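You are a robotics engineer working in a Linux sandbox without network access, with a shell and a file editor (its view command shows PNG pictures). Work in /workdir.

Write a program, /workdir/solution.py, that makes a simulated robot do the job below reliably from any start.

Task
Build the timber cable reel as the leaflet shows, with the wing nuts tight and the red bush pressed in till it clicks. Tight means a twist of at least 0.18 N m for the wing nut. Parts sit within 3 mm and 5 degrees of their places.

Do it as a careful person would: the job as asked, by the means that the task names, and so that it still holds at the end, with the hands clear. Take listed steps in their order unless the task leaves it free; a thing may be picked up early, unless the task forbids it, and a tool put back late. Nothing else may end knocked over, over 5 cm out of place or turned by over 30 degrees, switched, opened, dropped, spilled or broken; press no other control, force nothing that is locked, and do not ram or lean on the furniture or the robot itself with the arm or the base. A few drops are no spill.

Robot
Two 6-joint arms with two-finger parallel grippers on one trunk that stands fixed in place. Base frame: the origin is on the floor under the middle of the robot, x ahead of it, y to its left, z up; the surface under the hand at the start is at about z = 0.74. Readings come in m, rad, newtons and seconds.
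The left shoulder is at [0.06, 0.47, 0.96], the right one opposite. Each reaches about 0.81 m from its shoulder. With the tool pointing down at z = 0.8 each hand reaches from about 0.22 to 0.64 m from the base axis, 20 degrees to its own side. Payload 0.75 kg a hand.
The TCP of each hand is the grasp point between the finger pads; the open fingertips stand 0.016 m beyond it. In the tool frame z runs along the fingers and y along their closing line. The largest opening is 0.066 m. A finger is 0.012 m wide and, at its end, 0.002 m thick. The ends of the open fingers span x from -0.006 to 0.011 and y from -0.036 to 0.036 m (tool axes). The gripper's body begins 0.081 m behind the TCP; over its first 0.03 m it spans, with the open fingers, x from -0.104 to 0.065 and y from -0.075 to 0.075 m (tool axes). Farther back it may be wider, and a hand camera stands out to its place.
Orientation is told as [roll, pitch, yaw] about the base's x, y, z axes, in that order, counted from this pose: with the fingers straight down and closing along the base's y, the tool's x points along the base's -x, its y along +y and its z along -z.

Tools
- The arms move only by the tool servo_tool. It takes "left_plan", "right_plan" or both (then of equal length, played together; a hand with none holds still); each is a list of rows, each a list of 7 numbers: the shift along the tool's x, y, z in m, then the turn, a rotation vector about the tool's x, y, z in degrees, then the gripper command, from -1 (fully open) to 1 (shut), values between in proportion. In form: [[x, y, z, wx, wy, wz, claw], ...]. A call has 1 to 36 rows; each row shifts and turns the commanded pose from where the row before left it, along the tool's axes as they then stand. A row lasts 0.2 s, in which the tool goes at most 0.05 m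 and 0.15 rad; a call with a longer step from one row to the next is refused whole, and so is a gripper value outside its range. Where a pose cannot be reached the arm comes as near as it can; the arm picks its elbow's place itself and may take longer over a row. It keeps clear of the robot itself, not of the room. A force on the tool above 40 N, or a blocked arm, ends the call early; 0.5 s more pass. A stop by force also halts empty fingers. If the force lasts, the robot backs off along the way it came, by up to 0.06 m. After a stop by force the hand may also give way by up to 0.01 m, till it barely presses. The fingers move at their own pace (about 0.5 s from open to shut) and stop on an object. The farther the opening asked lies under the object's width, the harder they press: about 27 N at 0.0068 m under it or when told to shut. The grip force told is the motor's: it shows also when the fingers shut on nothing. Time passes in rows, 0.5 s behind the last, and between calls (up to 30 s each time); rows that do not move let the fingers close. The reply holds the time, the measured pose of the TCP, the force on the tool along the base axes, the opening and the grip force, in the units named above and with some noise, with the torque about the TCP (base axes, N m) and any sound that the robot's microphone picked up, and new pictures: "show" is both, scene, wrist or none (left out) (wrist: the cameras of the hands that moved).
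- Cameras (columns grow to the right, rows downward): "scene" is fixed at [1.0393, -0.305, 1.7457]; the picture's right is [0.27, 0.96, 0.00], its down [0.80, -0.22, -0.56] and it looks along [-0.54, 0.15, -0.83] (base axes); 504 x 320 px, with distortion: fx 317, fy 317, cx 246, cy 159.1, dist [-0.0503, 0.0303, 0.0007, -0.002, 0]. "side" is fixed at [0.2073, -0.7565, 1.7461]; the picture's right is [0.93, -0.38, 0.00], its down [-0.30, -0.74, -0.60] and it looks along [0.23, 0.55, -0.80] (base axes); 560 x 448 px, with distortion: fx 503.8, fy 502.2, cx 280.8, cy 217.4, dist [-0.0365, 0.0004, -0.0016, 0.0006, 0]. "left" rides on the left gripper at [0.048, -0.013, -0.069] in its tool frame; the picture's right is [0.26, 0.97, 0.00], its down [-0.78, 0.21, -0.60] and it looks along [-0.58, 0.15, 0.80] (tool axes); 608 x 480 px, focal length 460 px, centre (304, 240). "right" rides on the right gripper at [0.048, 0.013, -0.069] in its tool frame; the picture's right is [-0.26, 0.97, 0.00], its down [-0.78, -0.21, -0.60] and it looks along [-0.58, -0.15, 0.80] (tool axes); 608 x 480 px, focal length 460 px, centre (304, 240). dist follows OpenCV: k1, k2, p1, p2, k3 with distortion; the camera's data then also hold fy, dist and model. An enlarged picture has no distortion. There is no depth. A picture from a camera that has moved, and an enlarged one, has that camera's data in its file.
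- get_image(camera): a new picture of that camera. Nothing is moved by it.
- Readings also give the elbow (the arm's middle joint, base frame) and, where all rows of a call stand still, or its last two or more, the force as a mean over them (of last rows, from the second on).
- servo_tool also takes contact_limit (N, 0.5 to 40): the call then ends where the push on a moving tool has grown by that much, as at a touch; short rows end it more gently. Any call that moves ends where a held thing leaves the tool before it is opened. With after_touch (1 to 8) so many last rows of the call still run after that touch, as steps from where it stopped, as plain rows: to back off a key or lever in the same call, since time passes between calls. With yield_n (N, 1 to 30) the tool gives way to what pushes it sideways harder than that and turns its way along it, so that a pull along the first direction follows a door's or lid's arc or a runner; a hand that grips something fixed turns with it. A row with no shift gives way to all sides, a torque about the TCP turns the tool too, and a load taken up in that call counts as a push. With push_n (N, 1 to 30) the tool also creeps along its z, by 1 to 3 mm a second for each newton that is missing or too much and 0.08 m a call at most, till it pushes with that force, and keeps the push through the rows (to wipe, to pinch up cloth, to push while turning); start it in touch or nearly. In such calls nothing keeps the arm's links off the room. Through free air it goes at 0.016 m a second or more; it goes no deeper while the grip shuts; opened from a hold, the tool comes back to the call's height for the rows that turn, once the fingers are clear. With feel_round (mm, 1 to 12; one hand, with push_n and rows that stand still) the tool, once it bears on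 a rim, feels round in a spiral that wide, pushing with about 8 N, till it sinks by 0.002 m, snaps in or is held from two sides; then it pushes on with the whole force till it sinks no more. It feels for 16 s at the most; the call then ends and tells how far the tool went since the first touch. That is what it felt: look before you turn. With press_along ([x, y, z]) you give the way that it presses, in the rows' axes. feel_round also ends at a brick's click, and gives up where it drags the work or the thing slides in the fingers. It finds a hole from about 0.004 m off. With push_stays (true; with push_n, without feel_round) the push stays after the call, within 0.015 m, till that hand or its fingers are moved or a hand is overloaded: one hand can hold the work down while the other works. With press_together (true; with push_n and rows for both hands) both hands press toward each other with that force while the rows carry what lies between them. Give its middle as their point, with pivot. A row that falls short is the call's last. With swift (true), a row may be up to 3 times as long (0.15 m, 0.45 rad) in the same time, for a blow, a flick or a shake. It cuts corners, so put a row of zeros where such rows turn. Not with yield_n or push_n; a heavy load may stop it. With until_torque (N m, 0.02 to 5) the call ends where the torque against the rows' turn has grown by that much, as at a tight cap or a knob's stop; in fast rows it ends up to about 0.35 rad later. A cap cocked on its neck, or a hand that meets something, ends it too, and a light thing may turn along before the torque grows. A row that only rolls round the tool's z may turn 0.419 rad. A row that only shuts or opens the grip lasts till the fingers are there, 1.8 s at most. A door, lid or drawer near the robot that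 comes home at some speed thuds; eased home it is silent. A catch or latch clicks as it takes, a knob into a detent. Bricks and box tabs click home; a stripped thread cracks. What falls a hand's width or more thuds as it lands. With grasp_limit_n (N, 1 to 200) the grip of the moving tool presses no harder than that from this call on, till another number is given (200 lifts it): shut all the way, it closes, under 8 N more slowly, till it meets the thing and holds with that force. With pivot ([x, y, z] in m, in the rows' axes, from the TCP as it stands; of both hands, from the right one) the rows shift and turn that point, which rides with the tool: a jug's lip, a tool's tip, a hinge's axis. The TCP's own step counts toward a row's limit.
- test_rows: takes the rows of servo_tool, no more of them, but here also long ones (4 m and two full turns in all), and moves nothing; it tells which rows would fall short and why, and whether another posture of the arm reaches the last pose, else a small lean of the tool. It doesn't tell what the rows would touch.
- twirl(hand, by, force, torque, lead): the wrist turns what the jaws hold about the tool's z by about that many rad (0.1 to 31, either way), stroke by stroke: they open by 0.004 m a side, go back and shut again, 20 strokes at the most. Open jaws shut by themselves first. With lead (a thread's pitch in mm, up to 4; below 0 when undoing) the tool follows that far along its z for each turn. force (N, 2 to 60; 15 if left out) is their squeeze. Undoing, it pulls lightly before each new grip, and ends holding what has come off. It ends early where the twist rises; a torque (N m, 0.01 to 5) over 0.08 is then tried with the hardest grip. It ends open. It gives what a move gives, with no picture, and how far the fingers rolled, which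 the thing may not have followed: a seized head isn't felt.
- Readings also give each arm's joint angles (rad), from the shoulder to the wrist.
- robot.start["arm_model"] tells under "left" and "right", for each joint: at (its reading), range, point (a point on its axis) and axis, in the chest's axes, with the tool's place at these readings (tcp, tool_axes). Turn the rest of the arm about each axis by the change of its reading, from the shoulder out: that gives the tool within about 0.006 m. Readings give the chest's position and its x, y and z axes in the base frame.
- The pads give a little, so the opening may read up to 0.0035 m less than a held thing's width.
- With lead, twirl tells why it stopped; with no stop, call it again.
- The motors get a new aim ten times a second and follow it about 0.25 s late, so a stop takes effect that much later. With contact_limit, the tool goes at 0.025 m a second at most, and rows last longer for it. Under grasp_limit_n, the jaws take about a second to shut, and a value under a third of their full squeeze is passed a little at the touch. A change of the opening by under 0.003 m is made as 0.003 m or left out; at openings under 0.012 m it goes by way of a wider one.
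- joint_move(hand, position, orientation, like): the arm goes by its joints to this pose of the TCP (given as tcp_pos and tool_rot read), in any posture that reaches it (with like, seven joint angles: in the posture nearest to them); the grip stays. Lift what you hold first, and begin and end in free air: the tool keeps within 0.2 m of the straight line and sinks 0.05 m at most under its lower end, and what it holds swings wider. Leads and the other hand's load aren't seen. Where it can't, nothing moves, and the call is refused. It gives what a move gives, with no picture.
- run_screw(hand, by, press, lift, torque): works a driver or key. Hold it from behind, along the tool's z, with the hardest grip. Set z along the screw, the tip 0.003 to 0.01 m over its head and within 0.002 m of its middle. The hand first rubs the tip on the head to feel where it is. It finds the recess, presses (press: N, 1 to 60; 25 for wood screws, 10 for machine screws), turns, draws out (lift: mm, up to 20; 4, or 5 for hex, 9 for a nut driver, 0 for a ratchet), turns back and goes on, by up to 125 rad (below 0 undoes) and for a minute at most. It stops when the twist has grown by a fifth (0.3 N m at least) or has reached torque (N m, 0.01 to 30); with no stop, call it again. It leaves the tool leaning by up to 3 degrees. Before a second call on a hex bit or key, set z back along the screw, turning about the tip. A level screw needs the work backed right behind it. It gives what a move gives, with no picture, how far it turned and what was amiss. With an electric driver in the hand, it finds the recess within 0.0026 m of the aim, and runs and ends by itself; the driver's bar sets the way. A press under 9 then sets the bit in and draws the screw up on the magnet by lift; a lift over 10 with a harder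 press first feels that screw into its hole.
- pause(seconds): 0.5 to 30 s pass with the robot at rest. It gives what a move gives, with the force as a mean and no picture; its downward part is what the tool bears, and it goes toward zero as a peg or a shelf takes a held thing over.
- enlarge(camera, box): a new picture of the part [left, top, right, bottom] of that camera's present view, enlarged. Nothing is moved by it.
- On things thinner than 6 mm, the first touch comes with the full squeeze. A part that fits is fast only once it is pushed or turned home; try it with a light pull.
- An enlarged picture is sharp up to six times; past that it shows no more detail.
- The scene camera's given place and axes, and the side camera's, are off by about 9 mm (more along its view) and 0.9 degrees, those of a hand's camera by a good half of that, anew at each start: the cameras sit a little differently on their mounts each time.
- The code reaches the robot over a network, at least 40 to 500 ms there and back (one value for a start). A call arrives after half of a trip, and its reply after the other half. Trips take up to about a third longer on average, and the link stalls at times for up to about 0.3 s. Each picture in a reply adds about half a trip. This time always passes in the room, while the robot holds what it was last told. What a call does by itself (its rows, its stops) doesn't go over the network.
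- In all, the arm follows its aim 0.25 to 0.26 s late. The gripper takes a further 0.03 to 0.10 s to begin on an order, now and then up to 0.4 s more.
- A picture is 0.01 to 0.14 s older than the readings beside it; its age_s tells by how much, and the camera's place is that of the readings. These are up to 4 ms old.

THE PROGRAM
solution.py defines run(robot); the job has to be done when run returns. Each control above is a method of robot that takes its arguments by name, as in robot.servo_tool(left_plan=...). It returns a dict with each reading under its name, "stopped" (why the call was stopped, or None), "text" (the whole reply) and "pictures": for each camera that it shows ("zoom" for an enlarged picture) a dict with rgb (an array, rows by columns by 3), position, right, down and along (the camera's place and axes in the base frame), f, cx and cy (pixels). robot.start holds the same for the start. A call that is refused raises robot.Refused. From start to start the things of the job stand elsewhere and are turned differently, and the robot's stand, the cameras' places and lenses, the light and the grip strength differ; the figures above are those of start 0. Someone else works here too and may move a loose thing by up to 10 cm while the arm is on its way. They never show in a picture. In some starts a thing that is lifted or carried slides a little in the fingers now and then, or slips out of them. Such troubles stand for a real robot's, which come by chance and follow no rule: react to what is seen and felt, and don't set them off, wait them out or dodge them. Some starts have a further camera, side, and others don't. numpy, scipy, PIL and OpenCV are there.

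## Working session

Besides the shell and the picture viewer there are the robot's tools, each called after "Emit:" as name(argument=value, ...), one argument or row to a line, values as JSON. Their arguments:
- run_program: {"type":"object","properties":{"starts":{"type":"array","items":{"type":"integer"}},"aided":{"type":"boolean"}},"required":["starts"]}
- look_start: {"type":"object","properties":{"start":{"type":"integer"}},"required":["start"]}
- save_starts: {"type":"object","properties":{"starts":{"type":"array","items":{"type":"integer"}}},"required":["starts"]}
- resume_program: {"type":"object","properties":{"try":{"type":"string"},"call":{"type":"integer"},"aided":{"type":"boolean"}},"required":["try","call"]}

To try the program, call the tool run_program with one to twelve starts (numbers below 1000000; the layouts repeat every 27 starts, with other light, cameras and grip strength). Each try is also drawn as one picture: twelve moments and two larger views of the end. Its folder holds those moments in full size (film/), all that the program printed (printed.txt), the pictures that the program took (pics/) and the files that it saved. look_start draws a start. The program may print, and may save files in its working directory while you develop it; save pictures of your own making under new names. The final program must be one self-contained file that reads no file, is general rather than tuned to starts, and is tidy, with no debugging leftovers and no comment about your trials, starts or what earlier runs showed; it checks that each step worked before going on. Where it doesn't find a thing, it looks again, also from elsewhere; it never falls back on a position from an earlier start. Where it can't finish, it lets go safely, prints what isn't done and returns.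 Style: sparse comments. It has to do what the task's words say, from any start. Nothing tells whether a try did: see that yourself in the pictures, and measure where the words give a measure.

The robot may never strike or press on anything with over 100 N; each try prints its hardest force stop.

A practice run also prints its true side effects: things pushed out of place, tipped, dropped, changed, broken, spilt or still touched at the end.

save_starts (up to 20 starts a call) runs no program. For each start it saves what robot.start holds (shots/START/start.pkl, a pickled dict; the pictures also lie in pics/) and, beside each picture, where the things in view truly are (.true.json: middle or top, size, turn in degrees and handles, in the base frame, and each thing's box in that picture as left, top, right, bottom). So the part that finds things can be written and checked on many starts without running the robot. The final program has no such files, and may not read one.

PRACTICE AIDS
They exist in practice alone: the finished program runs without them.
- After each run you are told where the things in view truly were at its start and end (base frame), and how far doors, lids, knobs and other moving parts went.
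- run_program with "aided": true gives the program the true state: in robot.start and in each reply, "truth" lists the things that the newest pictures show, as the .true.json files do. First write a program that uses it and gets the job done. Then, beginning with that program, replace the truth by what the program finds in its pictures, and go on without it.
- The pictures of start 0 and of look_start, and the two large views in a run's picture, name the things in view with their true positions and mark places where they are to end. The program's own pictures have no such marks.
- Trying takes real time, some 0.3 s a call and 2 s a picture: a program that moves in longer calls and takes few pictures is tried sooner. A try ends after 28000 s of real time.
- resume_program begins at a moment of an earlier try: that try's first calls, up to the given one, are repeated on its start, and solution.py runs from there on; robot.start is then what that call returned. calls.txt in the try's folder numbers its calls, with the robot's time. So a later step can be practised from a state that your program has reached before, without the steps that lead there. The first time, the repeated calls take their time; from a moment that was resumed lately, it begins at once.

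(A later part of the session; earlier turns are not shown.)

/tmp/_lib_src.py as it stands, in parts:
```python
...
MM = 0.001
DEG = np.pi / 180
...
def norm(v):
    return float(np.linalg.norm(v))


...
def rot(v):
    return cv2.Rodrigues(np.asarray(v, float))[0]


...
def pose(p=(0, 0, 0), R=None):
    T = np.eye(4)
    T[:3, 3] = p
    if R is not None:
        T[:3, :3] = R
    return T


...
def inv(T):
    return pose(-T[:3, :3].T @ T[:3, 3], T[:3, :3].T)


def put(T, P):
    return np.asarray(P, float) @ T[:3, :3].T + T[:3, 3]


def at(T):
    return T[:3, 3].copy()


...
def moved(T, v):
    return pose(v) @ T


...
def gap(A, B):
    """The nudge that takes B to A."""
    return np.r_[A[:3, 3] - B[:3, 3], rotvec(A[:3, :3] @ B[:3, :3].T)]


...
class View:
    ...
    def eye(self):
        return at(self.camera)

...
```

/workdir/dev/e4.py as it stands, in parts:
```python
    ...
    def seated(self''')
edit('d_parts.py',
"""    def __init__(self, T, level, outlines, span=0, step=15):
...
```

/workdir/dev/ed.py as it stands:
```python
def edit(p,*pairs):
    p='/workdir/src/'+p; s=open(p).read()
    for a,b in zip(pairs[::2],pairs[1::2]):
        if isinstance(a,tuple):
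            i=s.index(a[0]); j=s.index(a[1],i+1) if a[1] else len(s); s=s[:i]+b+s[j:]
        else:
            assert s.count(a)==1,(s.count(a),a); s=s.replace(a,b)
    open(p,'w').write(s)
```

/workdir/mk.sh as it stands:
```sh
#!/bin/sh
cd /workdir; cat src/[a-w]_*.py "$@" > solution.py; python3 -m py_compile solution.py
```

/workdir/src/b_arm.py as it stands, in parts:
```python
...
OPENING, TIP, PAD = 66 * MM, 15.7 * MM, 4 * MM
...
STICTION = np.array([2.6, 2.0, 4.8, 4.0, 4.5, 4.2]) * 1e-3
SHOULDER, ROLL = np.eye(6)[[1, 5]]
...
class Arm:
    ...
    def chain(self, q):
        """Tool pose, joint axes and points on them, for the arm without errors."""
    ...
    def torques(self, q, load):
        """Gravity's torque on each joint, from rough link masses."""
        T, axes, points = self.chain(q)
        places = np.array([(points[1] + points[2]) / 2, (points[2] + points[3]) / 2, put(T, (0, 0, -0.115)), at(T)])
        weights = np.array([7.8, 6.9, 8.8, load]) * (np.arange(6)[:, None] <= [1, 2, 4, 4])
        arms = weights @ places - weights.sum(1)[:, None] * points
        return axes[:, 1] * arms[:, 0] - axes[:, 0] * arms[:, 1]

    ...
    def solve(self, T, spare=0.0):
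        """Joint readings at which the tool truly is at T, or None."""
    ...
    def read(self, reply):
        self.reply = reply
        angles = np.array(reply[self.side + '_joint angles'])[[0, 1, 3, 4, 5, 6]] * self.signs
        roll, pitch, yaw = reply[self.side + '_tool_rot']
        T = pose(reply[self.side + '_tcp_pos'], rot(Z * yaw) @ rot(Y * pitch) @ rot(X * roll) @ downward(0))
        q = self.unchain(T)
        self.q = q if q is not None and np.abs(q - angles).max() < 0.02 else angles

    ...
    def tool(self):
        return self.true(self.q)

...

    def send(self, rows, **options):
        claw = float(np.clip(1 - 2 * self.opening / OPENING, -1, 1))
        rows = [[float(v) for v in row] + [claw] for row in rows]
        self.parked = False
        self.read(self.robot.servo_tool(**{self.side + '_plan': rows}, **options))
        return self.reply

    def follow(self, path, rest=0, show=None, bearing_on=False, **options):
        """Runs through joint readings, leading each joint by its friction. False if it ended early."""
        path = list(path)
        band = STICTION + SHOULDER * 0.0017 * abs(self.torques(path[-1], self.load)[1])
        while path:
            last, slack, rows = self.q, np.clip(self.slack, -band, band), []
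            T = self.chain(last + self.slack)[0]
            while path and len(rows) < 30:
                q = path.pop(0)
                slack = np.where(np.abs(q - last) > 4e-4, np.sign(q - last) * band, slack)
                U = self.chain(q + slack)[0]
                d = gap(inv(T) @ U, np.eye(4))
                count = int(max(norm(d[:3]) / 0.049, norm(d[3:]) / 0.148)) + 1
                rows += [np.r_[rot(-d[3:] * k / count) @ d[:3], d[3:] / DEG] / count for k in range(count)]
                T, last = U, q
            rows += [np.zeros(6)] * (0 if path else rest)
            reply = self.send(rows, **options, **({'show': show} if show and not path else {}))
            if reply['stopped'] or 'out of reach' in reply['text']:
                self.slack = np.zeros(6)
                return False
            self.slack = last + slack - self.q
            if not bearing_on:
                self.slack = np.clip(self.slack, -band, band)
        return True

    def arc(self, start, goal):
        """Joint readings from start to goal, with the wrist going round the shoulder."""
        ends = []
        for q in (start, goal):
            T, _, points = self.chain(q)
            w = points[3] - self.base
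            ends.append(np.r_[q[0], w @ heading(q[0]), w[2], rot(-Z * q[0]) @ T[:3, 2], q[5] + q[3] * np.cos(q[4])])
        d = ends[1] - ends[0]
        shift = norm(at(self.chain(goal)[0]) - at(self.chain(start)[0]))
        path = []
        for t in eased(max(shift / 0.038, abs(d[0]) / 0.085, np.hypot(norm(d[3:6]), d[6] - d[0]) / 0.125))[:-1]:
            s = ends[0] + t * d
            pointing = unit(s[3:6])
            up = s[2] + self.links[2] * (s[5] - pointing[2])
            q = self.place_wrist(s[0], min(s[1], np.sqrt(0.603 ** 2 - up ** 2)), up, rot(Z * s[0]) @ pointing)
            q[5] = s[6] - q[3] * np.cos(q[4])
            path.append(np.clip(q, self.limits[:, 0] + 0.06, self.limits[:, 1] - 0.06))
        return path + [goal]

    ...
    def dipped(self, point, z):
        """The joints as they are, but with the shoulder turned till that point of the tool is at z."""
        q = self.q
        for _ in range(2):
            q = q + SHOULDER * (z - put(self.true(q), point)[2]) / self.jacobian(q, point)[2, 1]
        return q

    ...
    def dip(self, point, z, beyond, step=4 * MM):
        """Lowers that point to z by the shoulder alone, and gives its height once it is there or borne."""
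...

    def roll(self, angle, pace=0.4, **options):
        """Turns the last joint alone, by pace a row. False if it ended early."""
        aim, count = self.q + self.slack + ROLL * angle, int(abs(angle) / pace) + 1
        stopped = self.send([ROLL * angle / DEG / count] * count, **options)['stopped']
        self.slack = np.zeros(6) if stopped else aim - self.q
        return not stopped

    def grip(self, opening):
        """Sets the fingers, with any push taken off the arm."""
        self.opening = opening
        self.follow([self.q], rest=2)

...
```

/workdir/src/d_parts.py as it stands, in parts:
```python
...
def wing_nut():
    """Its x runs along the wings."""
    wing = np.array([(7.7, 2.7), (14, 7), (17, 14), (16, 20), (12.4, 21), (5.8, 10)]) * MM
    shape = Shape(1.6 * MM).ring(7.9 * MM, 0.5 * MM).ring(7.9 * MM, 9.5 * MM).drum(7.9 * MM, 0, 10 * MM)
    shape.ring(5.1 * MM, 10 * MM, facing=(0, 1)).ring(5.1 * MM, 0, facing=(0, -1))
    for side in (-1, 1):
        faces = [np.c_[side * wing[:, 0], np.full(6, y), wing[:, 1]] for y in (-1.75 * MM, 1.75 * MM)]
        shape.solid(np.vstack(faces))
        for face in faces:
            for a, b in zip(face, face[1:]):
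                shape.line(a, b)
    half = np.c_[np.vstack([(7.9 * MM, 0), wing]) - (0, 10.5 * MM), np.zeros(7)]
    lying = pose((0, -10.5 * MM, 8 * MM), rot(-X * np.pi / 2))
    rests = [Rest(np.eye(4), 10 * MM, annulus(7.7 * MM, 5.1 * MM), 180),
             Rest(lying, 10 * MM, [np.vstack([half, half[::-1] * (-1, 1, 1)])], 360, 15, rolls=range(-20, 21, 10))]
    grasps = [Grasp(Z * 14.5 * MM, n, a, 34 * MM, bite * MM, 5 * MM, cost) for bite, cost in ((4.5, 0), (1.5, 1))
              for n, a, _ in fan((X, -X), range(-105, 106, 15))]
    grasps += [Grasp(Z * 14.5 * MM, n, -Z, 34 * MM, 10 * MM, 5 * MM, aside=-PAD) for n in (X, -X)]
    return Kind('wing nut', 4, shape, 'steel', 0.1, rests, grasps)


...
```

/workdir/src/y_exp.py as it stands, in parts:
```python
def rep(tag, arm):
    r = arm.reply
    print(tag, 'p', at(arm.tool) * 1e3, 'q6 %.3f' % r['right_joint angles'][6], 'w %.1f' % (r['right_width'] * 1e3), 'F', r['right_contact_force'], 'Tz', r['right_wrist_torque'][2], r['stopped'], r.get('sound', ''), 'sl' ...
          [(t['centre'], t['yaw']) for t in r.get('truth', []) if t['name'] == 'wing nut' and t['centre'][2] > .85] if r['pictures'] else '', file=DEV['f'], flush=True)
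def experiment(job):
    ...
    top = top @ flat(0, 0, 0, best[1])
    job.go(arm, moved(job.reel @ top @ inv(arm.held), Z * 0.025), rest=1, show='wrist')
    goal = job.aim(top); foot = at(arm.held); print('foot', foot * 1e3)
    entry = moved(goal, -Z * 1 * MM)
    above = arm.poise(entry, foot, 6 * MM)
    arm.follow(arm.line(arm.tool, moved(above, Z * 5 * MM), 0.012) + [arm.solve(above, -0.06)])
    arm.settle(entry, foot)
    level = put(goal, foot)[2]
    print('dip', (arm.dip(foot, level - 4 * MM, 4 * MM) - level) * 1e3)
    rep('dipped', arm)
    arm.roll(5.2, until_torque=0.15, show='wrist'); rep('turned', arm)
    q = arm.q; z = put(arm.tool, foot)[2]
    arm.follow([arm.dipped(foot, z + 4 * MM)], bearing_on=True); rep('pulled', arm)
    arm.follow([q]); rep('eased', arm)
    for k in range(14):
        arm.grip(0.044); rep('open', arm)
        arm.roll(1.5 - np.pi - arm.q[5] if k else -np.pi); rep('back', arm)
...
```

Emit:
resume_program(
  try="014_start0",
  call=567,
  aided=true,
)

```text
start 0: the program ran to its end; ended at 1274 s after 56 calls; force stops 0; side effects: none; picture: runs/017_start0/film.png
truly, at the start (base frame, m): lower flange middle [0.445, -0.088, 0.803], turned -9.0 degrees; spindle tube middle [0.594, -0.295, 0.797], turned -57.0 degrees; upper flange middle [0.575, -0.482, 0.756], turned -167.0 degrees; stave middle [0.485, 0.107, 0.796], turned -90.0 degrees; stave middle [0.485, 0.159, 0.796], turned -90.0 degrees; stave middle [0.485, 0.211, 0.796], turned -90.0 degrees; stave middle [0.485, 0.263, 0.796], turned -90.0 degrees; stave middle [0.58, 0.107, 0.796], turned -90.0 degrees; stave middle [0.58, 0.159, 0.796], turned -90.0 degrees; stave middle [0.58, 0.211, 0.796], turned -90.0 degrees; stave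 middle [0.58, 0.263, 0.796], turned -90.0 degrees; thick washer middle [0.325, 0.095, 0.758], turned -90.0 degrees; thick washer middle [0.325, 0.155, 0.758], turned -90.0 degrees; thick washer middle [0.325, 0.215, 0.758], turned -90.0 degrees; thick washer middle [0.325, 0.275, 0.758], turned -90.0 degrees; wing nut middle [0.301, 0.355, 0.748], turned 60.0 degrees
truly, at the end (base frame, m): lower flange middle [0.4, -0.178, 0.803], turned -1.0 degrees; spindle tube middle [0.401, -0.178, 0.804], turned -59.0 degrees; upper flange middle [0.4, -0.178, 0.854], turned 179.0 degrees; stave middle [0.371, -0.244, 0.797], turned -114.0 degrees; stave middle [0.375, -0.111, 0.797], turned 111.0 degrees; stave middle [0.466, -0.207, 0.797], turned -23.0 degrees; stave middle [0.43, -0.113, 0.797], turned 67.0 degrees; stave middle [0.334, -0.149, 0.797], turned 156.0 degrees; thick washer middle [0.438, -0.218, 0.856], turned -141.0 degrees; thick washer middle [0.441, -0.14, 0.856], turned -73.0 degrees; thick washer middle [0.362, -0.138, 0.856], turned -93.0 degrees; thick washer middle [0.36, -0.217, 0.856], turned -103.0 degrees; wing nut middle [0.301, 0.355, 0.748], turned 60.0 degrees; wing nut middle [0.439, -0.219, 0.87], turned -93.0 degrees; wing nut middle [0.433, 0.378, 0.748], turned 82.0 degrees; wing nut middle [0.534, 0.35, 0.748], turned -72.0 degrees
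key [ 642.7 -548.9] 1149.8
/workdir/runs/014_start0/ck/0567_0.6426_-0.5491.pkl
foot [ 0.5 -0.1 19.9]
dip -0.9436782365473961
rce: 0.0
left_joint angles: [-0.168, -0.559, 0.0, 2.19, 0.009, 1.45, -0.489]
left_elbow: [-0.0468, 0.452, 1.2459]
right_tcp_pos: [0.4395, -0.2157, 0.8722]
right_tool_rot: [-0.046, -0.017, -2.026]
right_contact_force: [-1.4, -1.2, 0.6]
right_wrist_torque: [0.05, -0.23, 0.05]
right_width: 0.0213
right_grasp_force: 27.5
right_joint angles: [0.578, 0.483, 0.0, 1.522, 0.033, 1.175, 2.59]
right_elbow: [0.2211, -0.3651, 1.198]
right joints allow a turn about the tool's z of: [0.349, -5.585]
chest position: [0.0002, 0.0002, 0.9599]
chest axes: [[1.0, 0.0, -0.0001], [0.0, 1.0, 0.0], [0.0001, 0.0, 1.0]]
built 14 calls 623 pics 12 cpu 3 clock 1273.5
```

```bash
cd /workdir && cat runs/017_start0/dbg.txt | cut -c1-220
```

```text
567 1150 resumed /workdir/runs/014_start0/ck/0567_0.6426_-0.5491.pkl
567 1150 pick right wing nut [356.5 -88.6 854. ] tilt 0 q [ 0.9  0.5  1.4  0.   1.2 -0.2]
569 1158   see wing nut 0.75 147 [ 0.8 -0.7  0.7 -0.3 -1.  23.1]
573 1162   settle 3 [ 0.2 -0.4  0.7  4.9  0.2  0.3] -0.7
575 1164   settle 1 [ 0.4 -0.6 -0.1 -8.2 -5.6  2.8] 0.1
576 1166   grip 32.6 27.2 [-0.3  0.5  0.1  8.2  5.6 -2.8]
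578 1173   held [0.93, 0.93, 0.93, 0.94, 0.92] 109 [ 0.   0.1 -0.3  0.6 -0.2 -5.4]
578 1173   reel 0.87 145 [  0.2  -0.1   0.1   0.1   1.4 -14.2]
579 1175   settle 0 [-0.1  0.5  0.  -3.7 -2.7  1.2] 5.6
581 1176   dip 4.0 3.1
dipped p [ 441.7 -217.4  885. ] q6 -2.580 w 32.6 F [-6.4, -5.2, 9.1] Tz -0.01 None  sl [-3.6 27.8 -4.7  5.2  5.3 -7.6] 
turned p [ 441.2 -217.8  879.6] q6 2.602 w 30.4 F [1.7, 1.5, 3.6] Tz 0.03 None  sl [-0.2 11.6  2.4 -3.  -3.   8.8] [([0.444, -0.216, 0.874], 154.0)]
pulled p [ 441.1 -217.9  879.8] q6 2.606 w 30.4 F [11.9, 7.5, -6.6] Tz 0.01 None  sl [ -0.6 -20.9  -0.1  -1.7  -0.6   1.3] 
eased p [ 441.1 -218.   879.6] q6 2.604 w 30.4 F [-2.8, -2.2, 0.1] Tz 0.0 None  sl [-1.9 14.1 -4.8  2.8  4.5 -4.2] 
open p [ 440.2 -217.8  879.4] q6 2.602 w 44.4 F [-3.8, -1.9, 0.7] Tz 0.02 None  sl [-1.5 14.1 -4.8 -1.8  2.8 -1.9] 
back p [ 439.5 -218.4  878.7] q6 -0.539 w 44.4 F [-5.6, -2.9, 0.5] Tz 0.04 None  sl [-1.  11.5 -3.1 -2.2 -3.5 -2.1] 
shut p [ 439.8 -219.2  878.7] q6 -0.545 w 30.1 F [-8.6, -4.4, 0.0] Tz -0.03 None  sl [-1.  11.5 -3.1 -2.2 -3.5 -2.1] 
turn p [ 439.6 -217.6  876.9] q6 2.594 w 29.7 F [1.8, 1.3, -0.1] Tz 0.05 None  sl [-2.6  8.2 -4.1 -6.2  3.1  3.7] [([0.442, -0.217, 0.874], -26.0)]
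open p [ 439.7 -217.8  876.9] q6 2.601 w 43.8 F [-1.7, -0.3, 0.4] Tz 0.03 None  sl [-2.   8.4 -4.5 -4.   3.4 -3.6] 
back p [ 439.2 -219.   876.9] q6 -0.539 w 43.8 F [-6.1, -3.5, -0.2] Tz 0.03 None  sl [-1.   7.9 -3.8 -2.6 -2.9 -5.9] 
shut p [ 439.3 -218.9  876.9] q6 -0.539 w 29.7 F [-0.1, 1.0, 1.2] Tz -0.03 None  sl [-1.   7.9 -3.8 -2.6 -2.9 -5.9] 
turn p [ 439.2 -219.2  875.2] q6 2.590 w 29.7 F [-0.8, -0.8, 0.6] Tz 0.02 None  sl [-1.2  5.1 -5.2 -1.  -0.7  5.9] [([0.442, -0.217, 0.873], 156.0)]
open p [ 439.2 -219.2  875.2] q6 2.599 w 43.6 F [1.7, 0.2, 0.0] Tz 0.02 None  sl [-1.   5.2 -4.8 -1.4 -0.4 -4.2] 
back p [ 439.3 -218.9  875.3] q6 -0.532 w 43.6 F [-4.6, -2.8, -1.4] Tz -0.03 None  sl [ -0.4   6.9  -7.3  -4.    4.1 -14. ] 
shut p [ 439.4 -218.9  875.4] q6 -0.541 w 29.7 F [0.0, -0.1, -0.3] Tz -0.02 None  sl [ -0.4   6.9  -7.3  -4.    4.1 -14. ] 
turn p [ 439.1 -218.8  874.7] q6 2.594 w 29.5 F [-1.6, -1.9, 0.0] Tz 0.01 None  sl [-1.3  5.9 -8.1 -3.2  4.9 -6.6] [([0.442, -0.217, 0.872], -23.0)]
open p [ 439.  -218.8  874.8] q6 2.594 w 43.6 F [-2.5, -1.2, -1.6] Tz 0.05 None  sl [-0.8  6.5 -4.8 -4.   4.5 -4.2] 
back p [ 438.3 -219.5  874.9] q6 -0.539 w 43.6 F [-5.5, -3.6, -0.8] Tz 0.01 None  sl [ -0.4   7.   -5.3  -3.8   0.2 -10.6] 
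shut p [ 438.8 -219.7  874.9] q6 -0.539 w 29.7 F [0.3, 0.3, 1.9] Tz -0.06 None  sl [ -0.4   7.   -5.3  -3.8   0.2 -10.6] 
turn p [ 438.4 -219.3  873.5] q6 2.592 w 29.3 F [-2.4, -2.2, -1.2] Tz -0.02 None  sl [-1.   4.5 -6.4 -5.4  2.5  0.1] [([0.441, -0.218, 0.872], 158.0)]
open p [ 438.6 -219.2  873.4] q6 2.601 w 44.2 F [3.9, 2.9, 1.3] Tz 0.0 None  sl [-1.8  4.  -4.1 -1.9  2.8 -4.2] 
back p [ 438.3 -220.   874.6] q6 -0.531 w 44.2 F [-1.5, -0.8, -1.1] Tz -0.04 None  sl [ -0.4   5.7  -2.7  -2.5  -3.7 -14.4] 
shut p [ 438.2 -220.   874.7] q6 -0.538 w 29.7 F [-5.5, -2.7, -1.1] Tz 0.02 None  sl [ -0.4   5.7  -2.7  -2.5  -3.7 -14.4] 
turn p [ 438.3 -220.3  873.1] q6 2.590 w 29.5 F [3.3, 0.2, 0.0] Tz 0.1 None  sl [ 1.6  3.6 -5.2 -5.9  0.7 -1.3] [([0.441, -0.218, 0.871], -20.0)]
open p [ 438.3 -220.3  873.1] q6 2.602 w 44.4 F [-0.1, 0.6, -0.5] Tz 0.02 None  sl [ 1.8  3.8 -4.8 -4.   1.  -4.2] 
back p [ 438.1 -219.3  873.6] q6 -0.536 w 44.4 F [0.1, -0.2, -0.1] Tz -0.02 None  sl [  1.1   3.9  -3.2  -7.3   0.2 -11.2] 
shut p [ 438.4 -219.7  873.7] q6 -0.538 w 29.5 F [-1.3, -0.4, -0.7] Tz -0.02 None  sl [  1.1   3.9  -3.2  -7.3   0.2 -11.2] 
turn p [ 437.8 -220.2  872.3] q6 2.592 w 29.3 F [1.5, 0.8, -0.4] Tz 0.03 None  sl [ 1.   2.7 -6.3 -6.6  2.   1. ] [([0.441, -0.218, 0.871], 162.0)]
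open p [ 437.5 -219.7  872.3] q6 2.602 w 44.2 F [3.3, 1.5, -0.7] Tz 0.0 None  sl [ 0.3  2.5 -4.5 -4.   1.7 -4.2] 
back p [ 437.5 -219.4  872.5] q6 -0.529 w 44.2 F [1.4, 0.7, -0.3] Tz -0.04 None  sl [ -0.5   2.8  -4.2  -3.6   1.9 -15.7] 
shut p [ 437.8 -219.7  872.5] q6 -0.531 w 29.3 F [-1.2, -2.1, 0.2] Tz -0.1 None  sl [ -0.5   2.8  -4.2  -3.6   1.9 -15.7] 
turn p [ 436.8 -220.6  871.7] q6 2.590 w 28.8 F [-1.2, -1.2, 0.3] Tz 0.07 None  sl [ 0.6  1.5 -5.6 -5.1 -2.   5.4] [([0.44, -0.218, 0.87], -13.0)]
open p [ 436.3 -220.5  871.7] q6 2.601 w 44.0 F [-4.4, -2.0, -2.3] Tz -0.03 None  sl [ 0.6  1.6 -4.8 -4.  -3.4 -4.2] 
back p [ 437.1 -219.9  871.7] q6 -0.527 w 44.0 F [0.5, 0.3, -0.5] Tz -0.02 None  sl [ -0.3   2.6  -5.9  -2.1   3.  -16.3] 
shut p [ 437.3 -220.   871.8] q6 -0.531 w 29.0 F [-0.7, -0.7, 0.3] Tz -0.12 None  sl [ -0.3   2.6  -5.9  -2.1   3.  -16.3] 
turn p [ 437.7 -219.4  872.1] q6 2.590 w 21.3 F [-1.4, -1.2, 0.6] Tz 0.05 None  sl [ 0.8  3.3 -5.9 -6.5  5.9  4.4] [([0.44, -0.219, 0.87], -93.0)]
rest p [ 437.7 -219.4  872.3] q6 2.592 w 21.3 F [-1.3, -1.2, -0.6] Tz 0.06 None  sl [ 0.8  3.3 -5.9 -6.5  5.9  4.4] 
shut p [ 437.3 -219.1  872.7] q6 -0.539 w 21.1 F [-0.7, -2.0, 0.0] Tz -0.05 None  sl [  0.2   4.4  -5.8  -5.2   3.7 -10. ] 
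more p [ 437.3 -219.1  872.8] q6 -0.518 w 21.1 F [2.7, 2.1, -0.5] Tz -0.04 None  sl [ 0.2  5.3 -6.7 -5.1  5.  -9. ] 
open p [ 436.8 -218.8  872.8] q6 -0.518 w 44.2 F [0.5, 0.4, -0.5] Tz 0.01 None  sl [-0.2  5.4 -4.8 -4.   3.7 -3.8] [([0.439, -0.219, 0.87], -93.0)]
```

```bash
cd /workdir/dev && python3 - <<'E'
from ed import edit
edit('b_arm.py',('    def send(self','    def follow('),'''    def send(self, rows, aim=None, **options):
        """Runs rows that take the joints' command to aim, or leave it. False if they ended early."""
        claw = float(np.clip(1 - 2 * self.opening / OPENING, -1, 1))
        rows = [[float(v) for v in row] + [claw] for row in rows]
        aim = self.q + self.slack if aim is None else aim
        self.parked = False
        self.read(self.robot.servo_tool(**{self.side + '_plan': rows}, **options))
        stopped = self.reply['stopped'] or 'out of reach' in self.reply['text']
        self.slack = np.zeros(6) if stopped else aim - self.q
        return not stopped

''',
('    def follow(','    def arc('),'''    def follow(self, path, rest=0, show=None, bearing_on=False, lead=1, **options):
        """Runs through joint readings, leading each joint by its friction. False if it ended early."""
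        path = list(path)
        band = lead * (STICTION + SHOULDER * 0.0017 * abs(self.torques(path[-1], self.load)[1]))
        while path:
            last, slack, rows = self.q, np.clip(self.slack, -band, band), []
            T = self.chain(last + self.slack)[0]
            while path and len(rows) < 30:
                q = path.pop(0)
                slack = np.where(np.abs(q - last) > 4e-4, np.sign(q - last) * band, slack)
                U = self.chain(q + slack)[0]
                d = gap(inv(T) @ U, np.eye(4))
                count = int(max(norm(d[:3]) / 0.049, norm(d[3:]) / 0.148)) + 1
                rows += [np.r_[rot(-d[3:] * k / count) @ d[:3], d[3:] / DEG] / count for k in range(count)]
                T, last = U, q
            rows += [np.zeros(6)] * (0 if path else rest)
            if not self.send(rows, last + slack, **options, **({'show': show} if show and not path else {})):
                return False
            if lead and not bearing_on:
                self.slack = np.clip(self.slack, -band, band)
        return True

''',
('    def roll(','    def grip('),'''    def roll(self, angle, pace=0.4, **options):
        """Turns the last joint alone, by pace a row. False if it ended early."""
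        count = int(abs(angle) / pace) + 1
        return self.send([ROLL * angle / DEG / count] * count, self.q + self.slack + ROLL * angle, **options)

''')
edit('d_parts.py','34 * MM, 10 * MM, 5 * MM, aside=-PAD','34 * MM, 7 * MM, 5 * MM, aside=-PAD')
E
cd /workdir; grep -n "\.send(" src/*.py | grep -v y_exp; python3 - <<'E'
s=open('/workdir/src/y_exp.py').read()
s=s[:s.index("    print('dip'")]+'''    print('dip', (arm.dip(foot, level - 3 * MM, 0) - level) * 1e3)
    rep('dipped', arm)
    arm.roll(5.2, until_torque=0.15, show='wrist'); rep('turned', arm)
    q = arm.q; z = put(arm.tool, foot)[2]
    arm.follow([arm.dipped(foot, z + 4 * MM)], bearing_on=True); rep('pulled', arm)
    arm.follow([q], lead=0); rep('eased', arm)
    T = pose(np.r_[at(arm.tool)[:2], goal[2, 3] - 2.5 * MM], arm.tool[:3, :3]); print('T', at(T) * 1e3, at(goal) * 1e3)
    for k in range(14):
        aim = arm.solve(moved(T, -Z * k * 0.625 * MM), -0.06)
        arm.opening = 0.044; arm.follow([aim], rest=1, lead=0); rep('open', arm)
        arm.roll(-np.pi); rep('back', arm)
        arm.opening = 0; arm.send([np.zeros(6)] * 2); rep('shut', arm)
        ok = arm.roll(np.pi, 0.2, until_torque=0.15, show='wrist'); rep('turn', arm)
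        if not ok or arm.width < 0.025: break
    print(arm.reply['text'][-600:])
    arm.send([np.zeros(6)] * 3); rep('rest', arm)
    if arm.q[5] > 2.2:
        arm.grip(0.044); arm.roll(-np.pi); arm.opening = 0; arm.send([np.zeros(6)] * 2); rep('shut', arm)
    for k in range(16):
        arm.roll(0.03, show='wrist' if k % 4 == 3 else 'none'); rep('more', arm)
        if arm.reply['right_wrist_torque'][2] > 0.55 or arm.width < 0.03: break
    arm.grip(0.044); arm.send([np.zeros(6)], show='wrist'); rep('open', arm)
'''
open('/workdir/src/y_exp.py','w').write(s)
E
./mk.sh src/x_dev.py src/y_exp.py
```

```text
src/b_arm.py:147:            if not self.send(rows, last + slack, **options, **({'show': show} if show and not path else {})):
src/b_arm.py:286:        return self.send([ROLL * angle / DEG / count] * count, self.q + self.slack + ROLL * angle, **options)
src/b_arm.py:296:            self.send([np.zeros(6)], show='wrist')
src/g_hands.py:203:        arm.send([np.zeros(6)] * 2)
src/h_survey.py:191:            arm.send([np.zeros(6)] * 2)
```

Emit:
resume_program(
  try="014_start0",
  call=567,
  aided=true,
)

```text
start 0: the program ran to its end; ended at 1201 s after 28 calls; force stops 0; side effects: none; picture: runs/018_start0/film.png
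truly, at the start (base frame, m): lower flange middle [0.445, -0.088, 0.803], turned -9.0 degrees; spindle tube middle [0.594, -0.295, 0.797], turned -57.0 degrees; upper flange middle [0.575, -0.482, 0.756], turned -167.0 degrees; stave middle [0.485, 0.107, 0.796], turned -90.0 degrees; stave middle [0.485, 0.159, 0.796], turned -90.0 degrees; stave middle [0.485, 0.211, 0.796], turned -90.0 degrees; stave middle [0.485, 0.263, 0.796], turned -90.0 degrees; stave middle [0.58, 0.107, 0.796], turned -90.0 degrees; stave middle [0.58, 0.159, 0.796], turned -90.0 degrees; stave middle [0.58, 0.211, 0.796], turned -90.0 degrees; stave middle [0.58, 0.263, 0.796], turned -90.0 degrees; thick washer middle [0.325, 0.095, 0.758], turned -90.0 degrees; thick washer middle [0.325, 0.155, 0.758], turned -90.0 degrees; thick washer middle [0.325, 0.215, 0.758], turned -90.0 degrees; thick washer middle [0.325, 0.275, 0.758], turned -90.0 degrees; wing nut middle [0.301, 0.355, 0.748], turned 60.0 degrees
truly, at the end (base frame, m): lower flange middle [0.402, -0.178, 0.803], turned 0.0 degrees; spindle tube middle [0.403, -0.178, 0.804], turned -58.0 degrees; upper flange middle [0.403, -0.178, 0.854], turned -180.0 degrees; stave middle [0.374, -0.244, 0.797], turned -113.0 degrees; stave middle [0.376, -0.111, 0.797], turned 112.0 degrees; stave middle [0.469, -0.205, 0.797], turned -22.0 degrees; stave middle [0.431, -0.111, 0.797], turned 67.0 degrees; stave middle [0.336, -0.15, 0.797], turned 157.0 degrees; thick washer middle [0.441, -0.217, 0.856], turned -69.0 degrees; thick washer middle [0.442, -0.138, 0.856], turned -72.0 degrees; thick washer middle [0.363, -0.138, 0.856], turned -92.0 degrees; thick washer middle [0.363, -0.217, 0.856], turned -102.0 degrees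; wing nut middle [0.301, 0.355, 0.748], turned 60.0 degrees; wing nut middle [0.461, -0.254, 0.861], turned -153.0 degrees; wing nut middle [0.433, 0.378, 0.748], turned 82.0 degrees; wing nut middle [0.534, 0.35, 0.748], turned -72.0 degrees
key [ 642.7 -548.9] 1149.8
/workdir/runs/014_start0/ck/0567_0.6426_-0.5491.pkl
foot [ 0.7  0.3 23.3]
dip 0.9955111864511368
T [ 445.1 -226.4  886.5] [ 441.2 -217.   889. ]
64
left_grasp_force: 0.1
left_joint angles: [-0.168, -0.557, 0.0, 2.19, 0.009, 1.45, -0.489]
left_elbow: [-0.0472, 0.452, 1.2459]
right_tcp_pos: [0.4446, -0.223, 0.8844]
right_tool_rot: [-0.016, 0.003, -1.952]
right_contact_force: [3.1, 2.1, 0.4]
right_wrist_torque: [-0.1, 0.04, 0.07]
right_width: 0.0
right_grasp_force: 20.9
right_joint angles: [0.564, 0.449, 0.0, 1.536, 0.016, 1.164, 2.508]
right_elbow: [0.215, -0.372, 1.205]
right joints allow a turn about the tool's z of: [0.524, -5.585]
chest position: [0.0001, 0.0002, 0.9599]
chest axes: [[1.0, 0.0, 0.0], [0.0, 1.0, 0.0], [0.0, 0.0, 1.0]]
built 14 calls 595 pics 5 cpu 2 clock 1200.7
```

```bash
cd /workdir && cat runs/018_start0/dbg.txt | cut -c1-220; ls runs/018_start0/pics runs/018_start0/snaps; cat dev/sn.py
```

```text
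567 1150 resumed /workdir/runs/014_start0/ck/0567_0.6426_-0.5491.pkl
567 1150 pick right wing nut [356.5 -88.6 854. ] tilt 0 q [ 0.9  0.5  1.4  0.   1.2 -0.2]
569 1158   see wing nut 0.75 147 [ 0.8 -0.7  0.3  0.3 -0.5 22.5]
573 1162   settle 3 [ 0.1 -1.9  0.4 -0.9  1.6 -0.3] -0.4
574 1164   settle 0 [-0.7 -0.4 -0.4 -1.9  1.9 -2.6] 0.4
575 1165   grip 32.6 26.5 [ 0.6  0.4  0.4  1.9 -1.9  2.6]
577 1172   held [0.51, 0.53, 0.49, 0.5, 0.51] 111 [ 0.2  0.4  0.2 -0.8  0.1 55.4]
577 1172   reel 0.83 145 [-0.2 -0.5 -0.1 -0.4  3.3 -7.5]
580 1176   settle 2 [ 0.3  0.5  0.  -0.7 -5.1 -0.8] 3.4
581 1176   dip 0.0 4.0
dipped p [ 441.1 -217.8  890. ] q6 -2.663 w 32.3 F [-4.3, -3.8, 11.5] Tz 0.04 None  sl [ 2.  21.4  1.6 -3.1 -0.5  1.9] 
turned p [ 445.7 -225.3  886.3] q6 2.529 w 32.3 F [3.3, -2.0, 5.3] Tz -0.01 None  sl [17.4 14.3  0.1  6.5  3.1  9.5] [([0.448, -0.224, 0.874], 158.0)]
pulled p [ 445.5 -225.6  887. ] q6 2.532 w 32.3 F [9.8, 5.0, -2.5] Tz 0.03 None  sl [  2.9 -20.7  -0.7   4.    1.9   1.5] 
eased p [ 445.1 -226.4  886. ] q6 2.522 w 32.3 F [1.9, 0.4, -0.5] Tz 0.0 None  sl [ 2.3  2.8 -5.7 -2.4  2.6  6.3] 
open p [ 444.6 -226.8  886. ] q6 2.524 w 44.4 F [1.4, 1.0, 1.1] Tz 0.01 None  sl [-0.2 -0.7 -1.   1.  -1.4  0.3] 
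back p [ 442.8 -227.   884.4] q6 -0.616 w 44.4 F [2.6, 1.2, 1.0] Tz -0.01 None  sl [-0.5  0.8 -9.3 -2.6  3.1 -2.1] 
shut p [ 443.  -226.9  884.3] q6 -0.623 w 0.0 F [5.2, 4.2, 0.7] Tz -0.02 None  sl [-0.5 -0.1 -8.2 -2.6  2.8  4. ] 
turn p [ 442.8 -226.6  884.3] q6 2.508 w 0.0 F [3.1, 2.1, 0.4] Tz 0.07 None  sl [-0.4 -0.3 -7.7 -4.9  2.2 13.6] [([0.45, -0.236, 0.866], -167.0)]
rest p [ 442.7 -226.7  884.3] q6 2.508 w 0.0 F [2.7, 2.3, 0.1] Tz 0.03 None  sl [-0.3  0.1 -8.5 -4.9  2.5 13.7] 
shut p [ 442.3 -227.1  884.5] q6 -0.630 w 0.0 F [0.5, 0.9, 0.1] Tz -0.03 None  sl [-0.8  0.6 -4.9 -2.1 -0.3  0.3] 
more p [ 442.  -226.7  884.4] q6 -0.611 w 0.0 F [1.2, 1.4, -0.5] Tz 0.03 None  sl [-0.2  0.7 -5.4 -6.2  0.3 13.5] 
open p [ 442.  -227.   884.3] q6 -0.613 w 44.4 F [0.3, 1.2, -0.5] Tz -0.02 None  sl [-0.2  0.  -3.  -2.7 -1.4  4.1] [([0.461, -0.254, 0.861], -153.0)]
runs/018_start0/pics:
624_right.json
624_right.png
632_right.json
632_right.png
637_right.json
637_right.png
643_right.json
643_right.png
650_right.json
650_right.png

runs/018_start0/snaps:
0569_see.jpg
0577_held.jpg
0577_reel.jpg
import sys,glob,cv2,numpy as np
run=sys.argv[1]; ims=[]
for a in sys.argv[2:]:
    for f in sorted(glob.glob(f'/workdir/runs/{run}/snaps/{int(a.split("_")[0]):04d}_{a.split("_")[1] if "_" in a else "*"}.jpg')): ims.append(cv2.imread(f))
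n=len(ims); c=1 if n==1 else 2 if n<=4 else 3
if n>1: ims=[cv2.resize(i,None,fx=.8 if n<=4 else .6,fy=.8 if n<=4 else .6,interpolation=cv2.INTER_AREA) for i in ims]
while len(ims)%c: ims.append(ims[0]*0)
cv2.imwrite('/workdir/v/a.png',np.vstack([np.hstack(ims[i:i+c]) for i in range(0,len(ims),c)]))
```

```bash
cd /workdir && python3 - <<'E'
import cv2,numpy as np,glob
a=[cv2.imread(f) for f in sorted(glob.glob('runs/018_start0/pics/*.png'))[1:3]]
b=[cv2.imread(f) for f in sorted(glob.glob('runs/017_start0/pics/*.png'))[1:3]]
h=cv2.imread('runs/018_start0/snaps/0577_held.jpg'); h=cv2.resize(h,(608,480),interpolation=cv2.INTER_AREA)
c=lambda i: cv2.resize(i[110:350,152:456],None,fx=2,fy=2,interpolation=cv2.INTER_CUBIC)
cv2.imwrite('v/a.png',np.vstack([np.hstack([c(a[0]),c(a[1])]),np.hstack([c(b[0]),c(b[1])])]))
E
```

```text
(no output)
```

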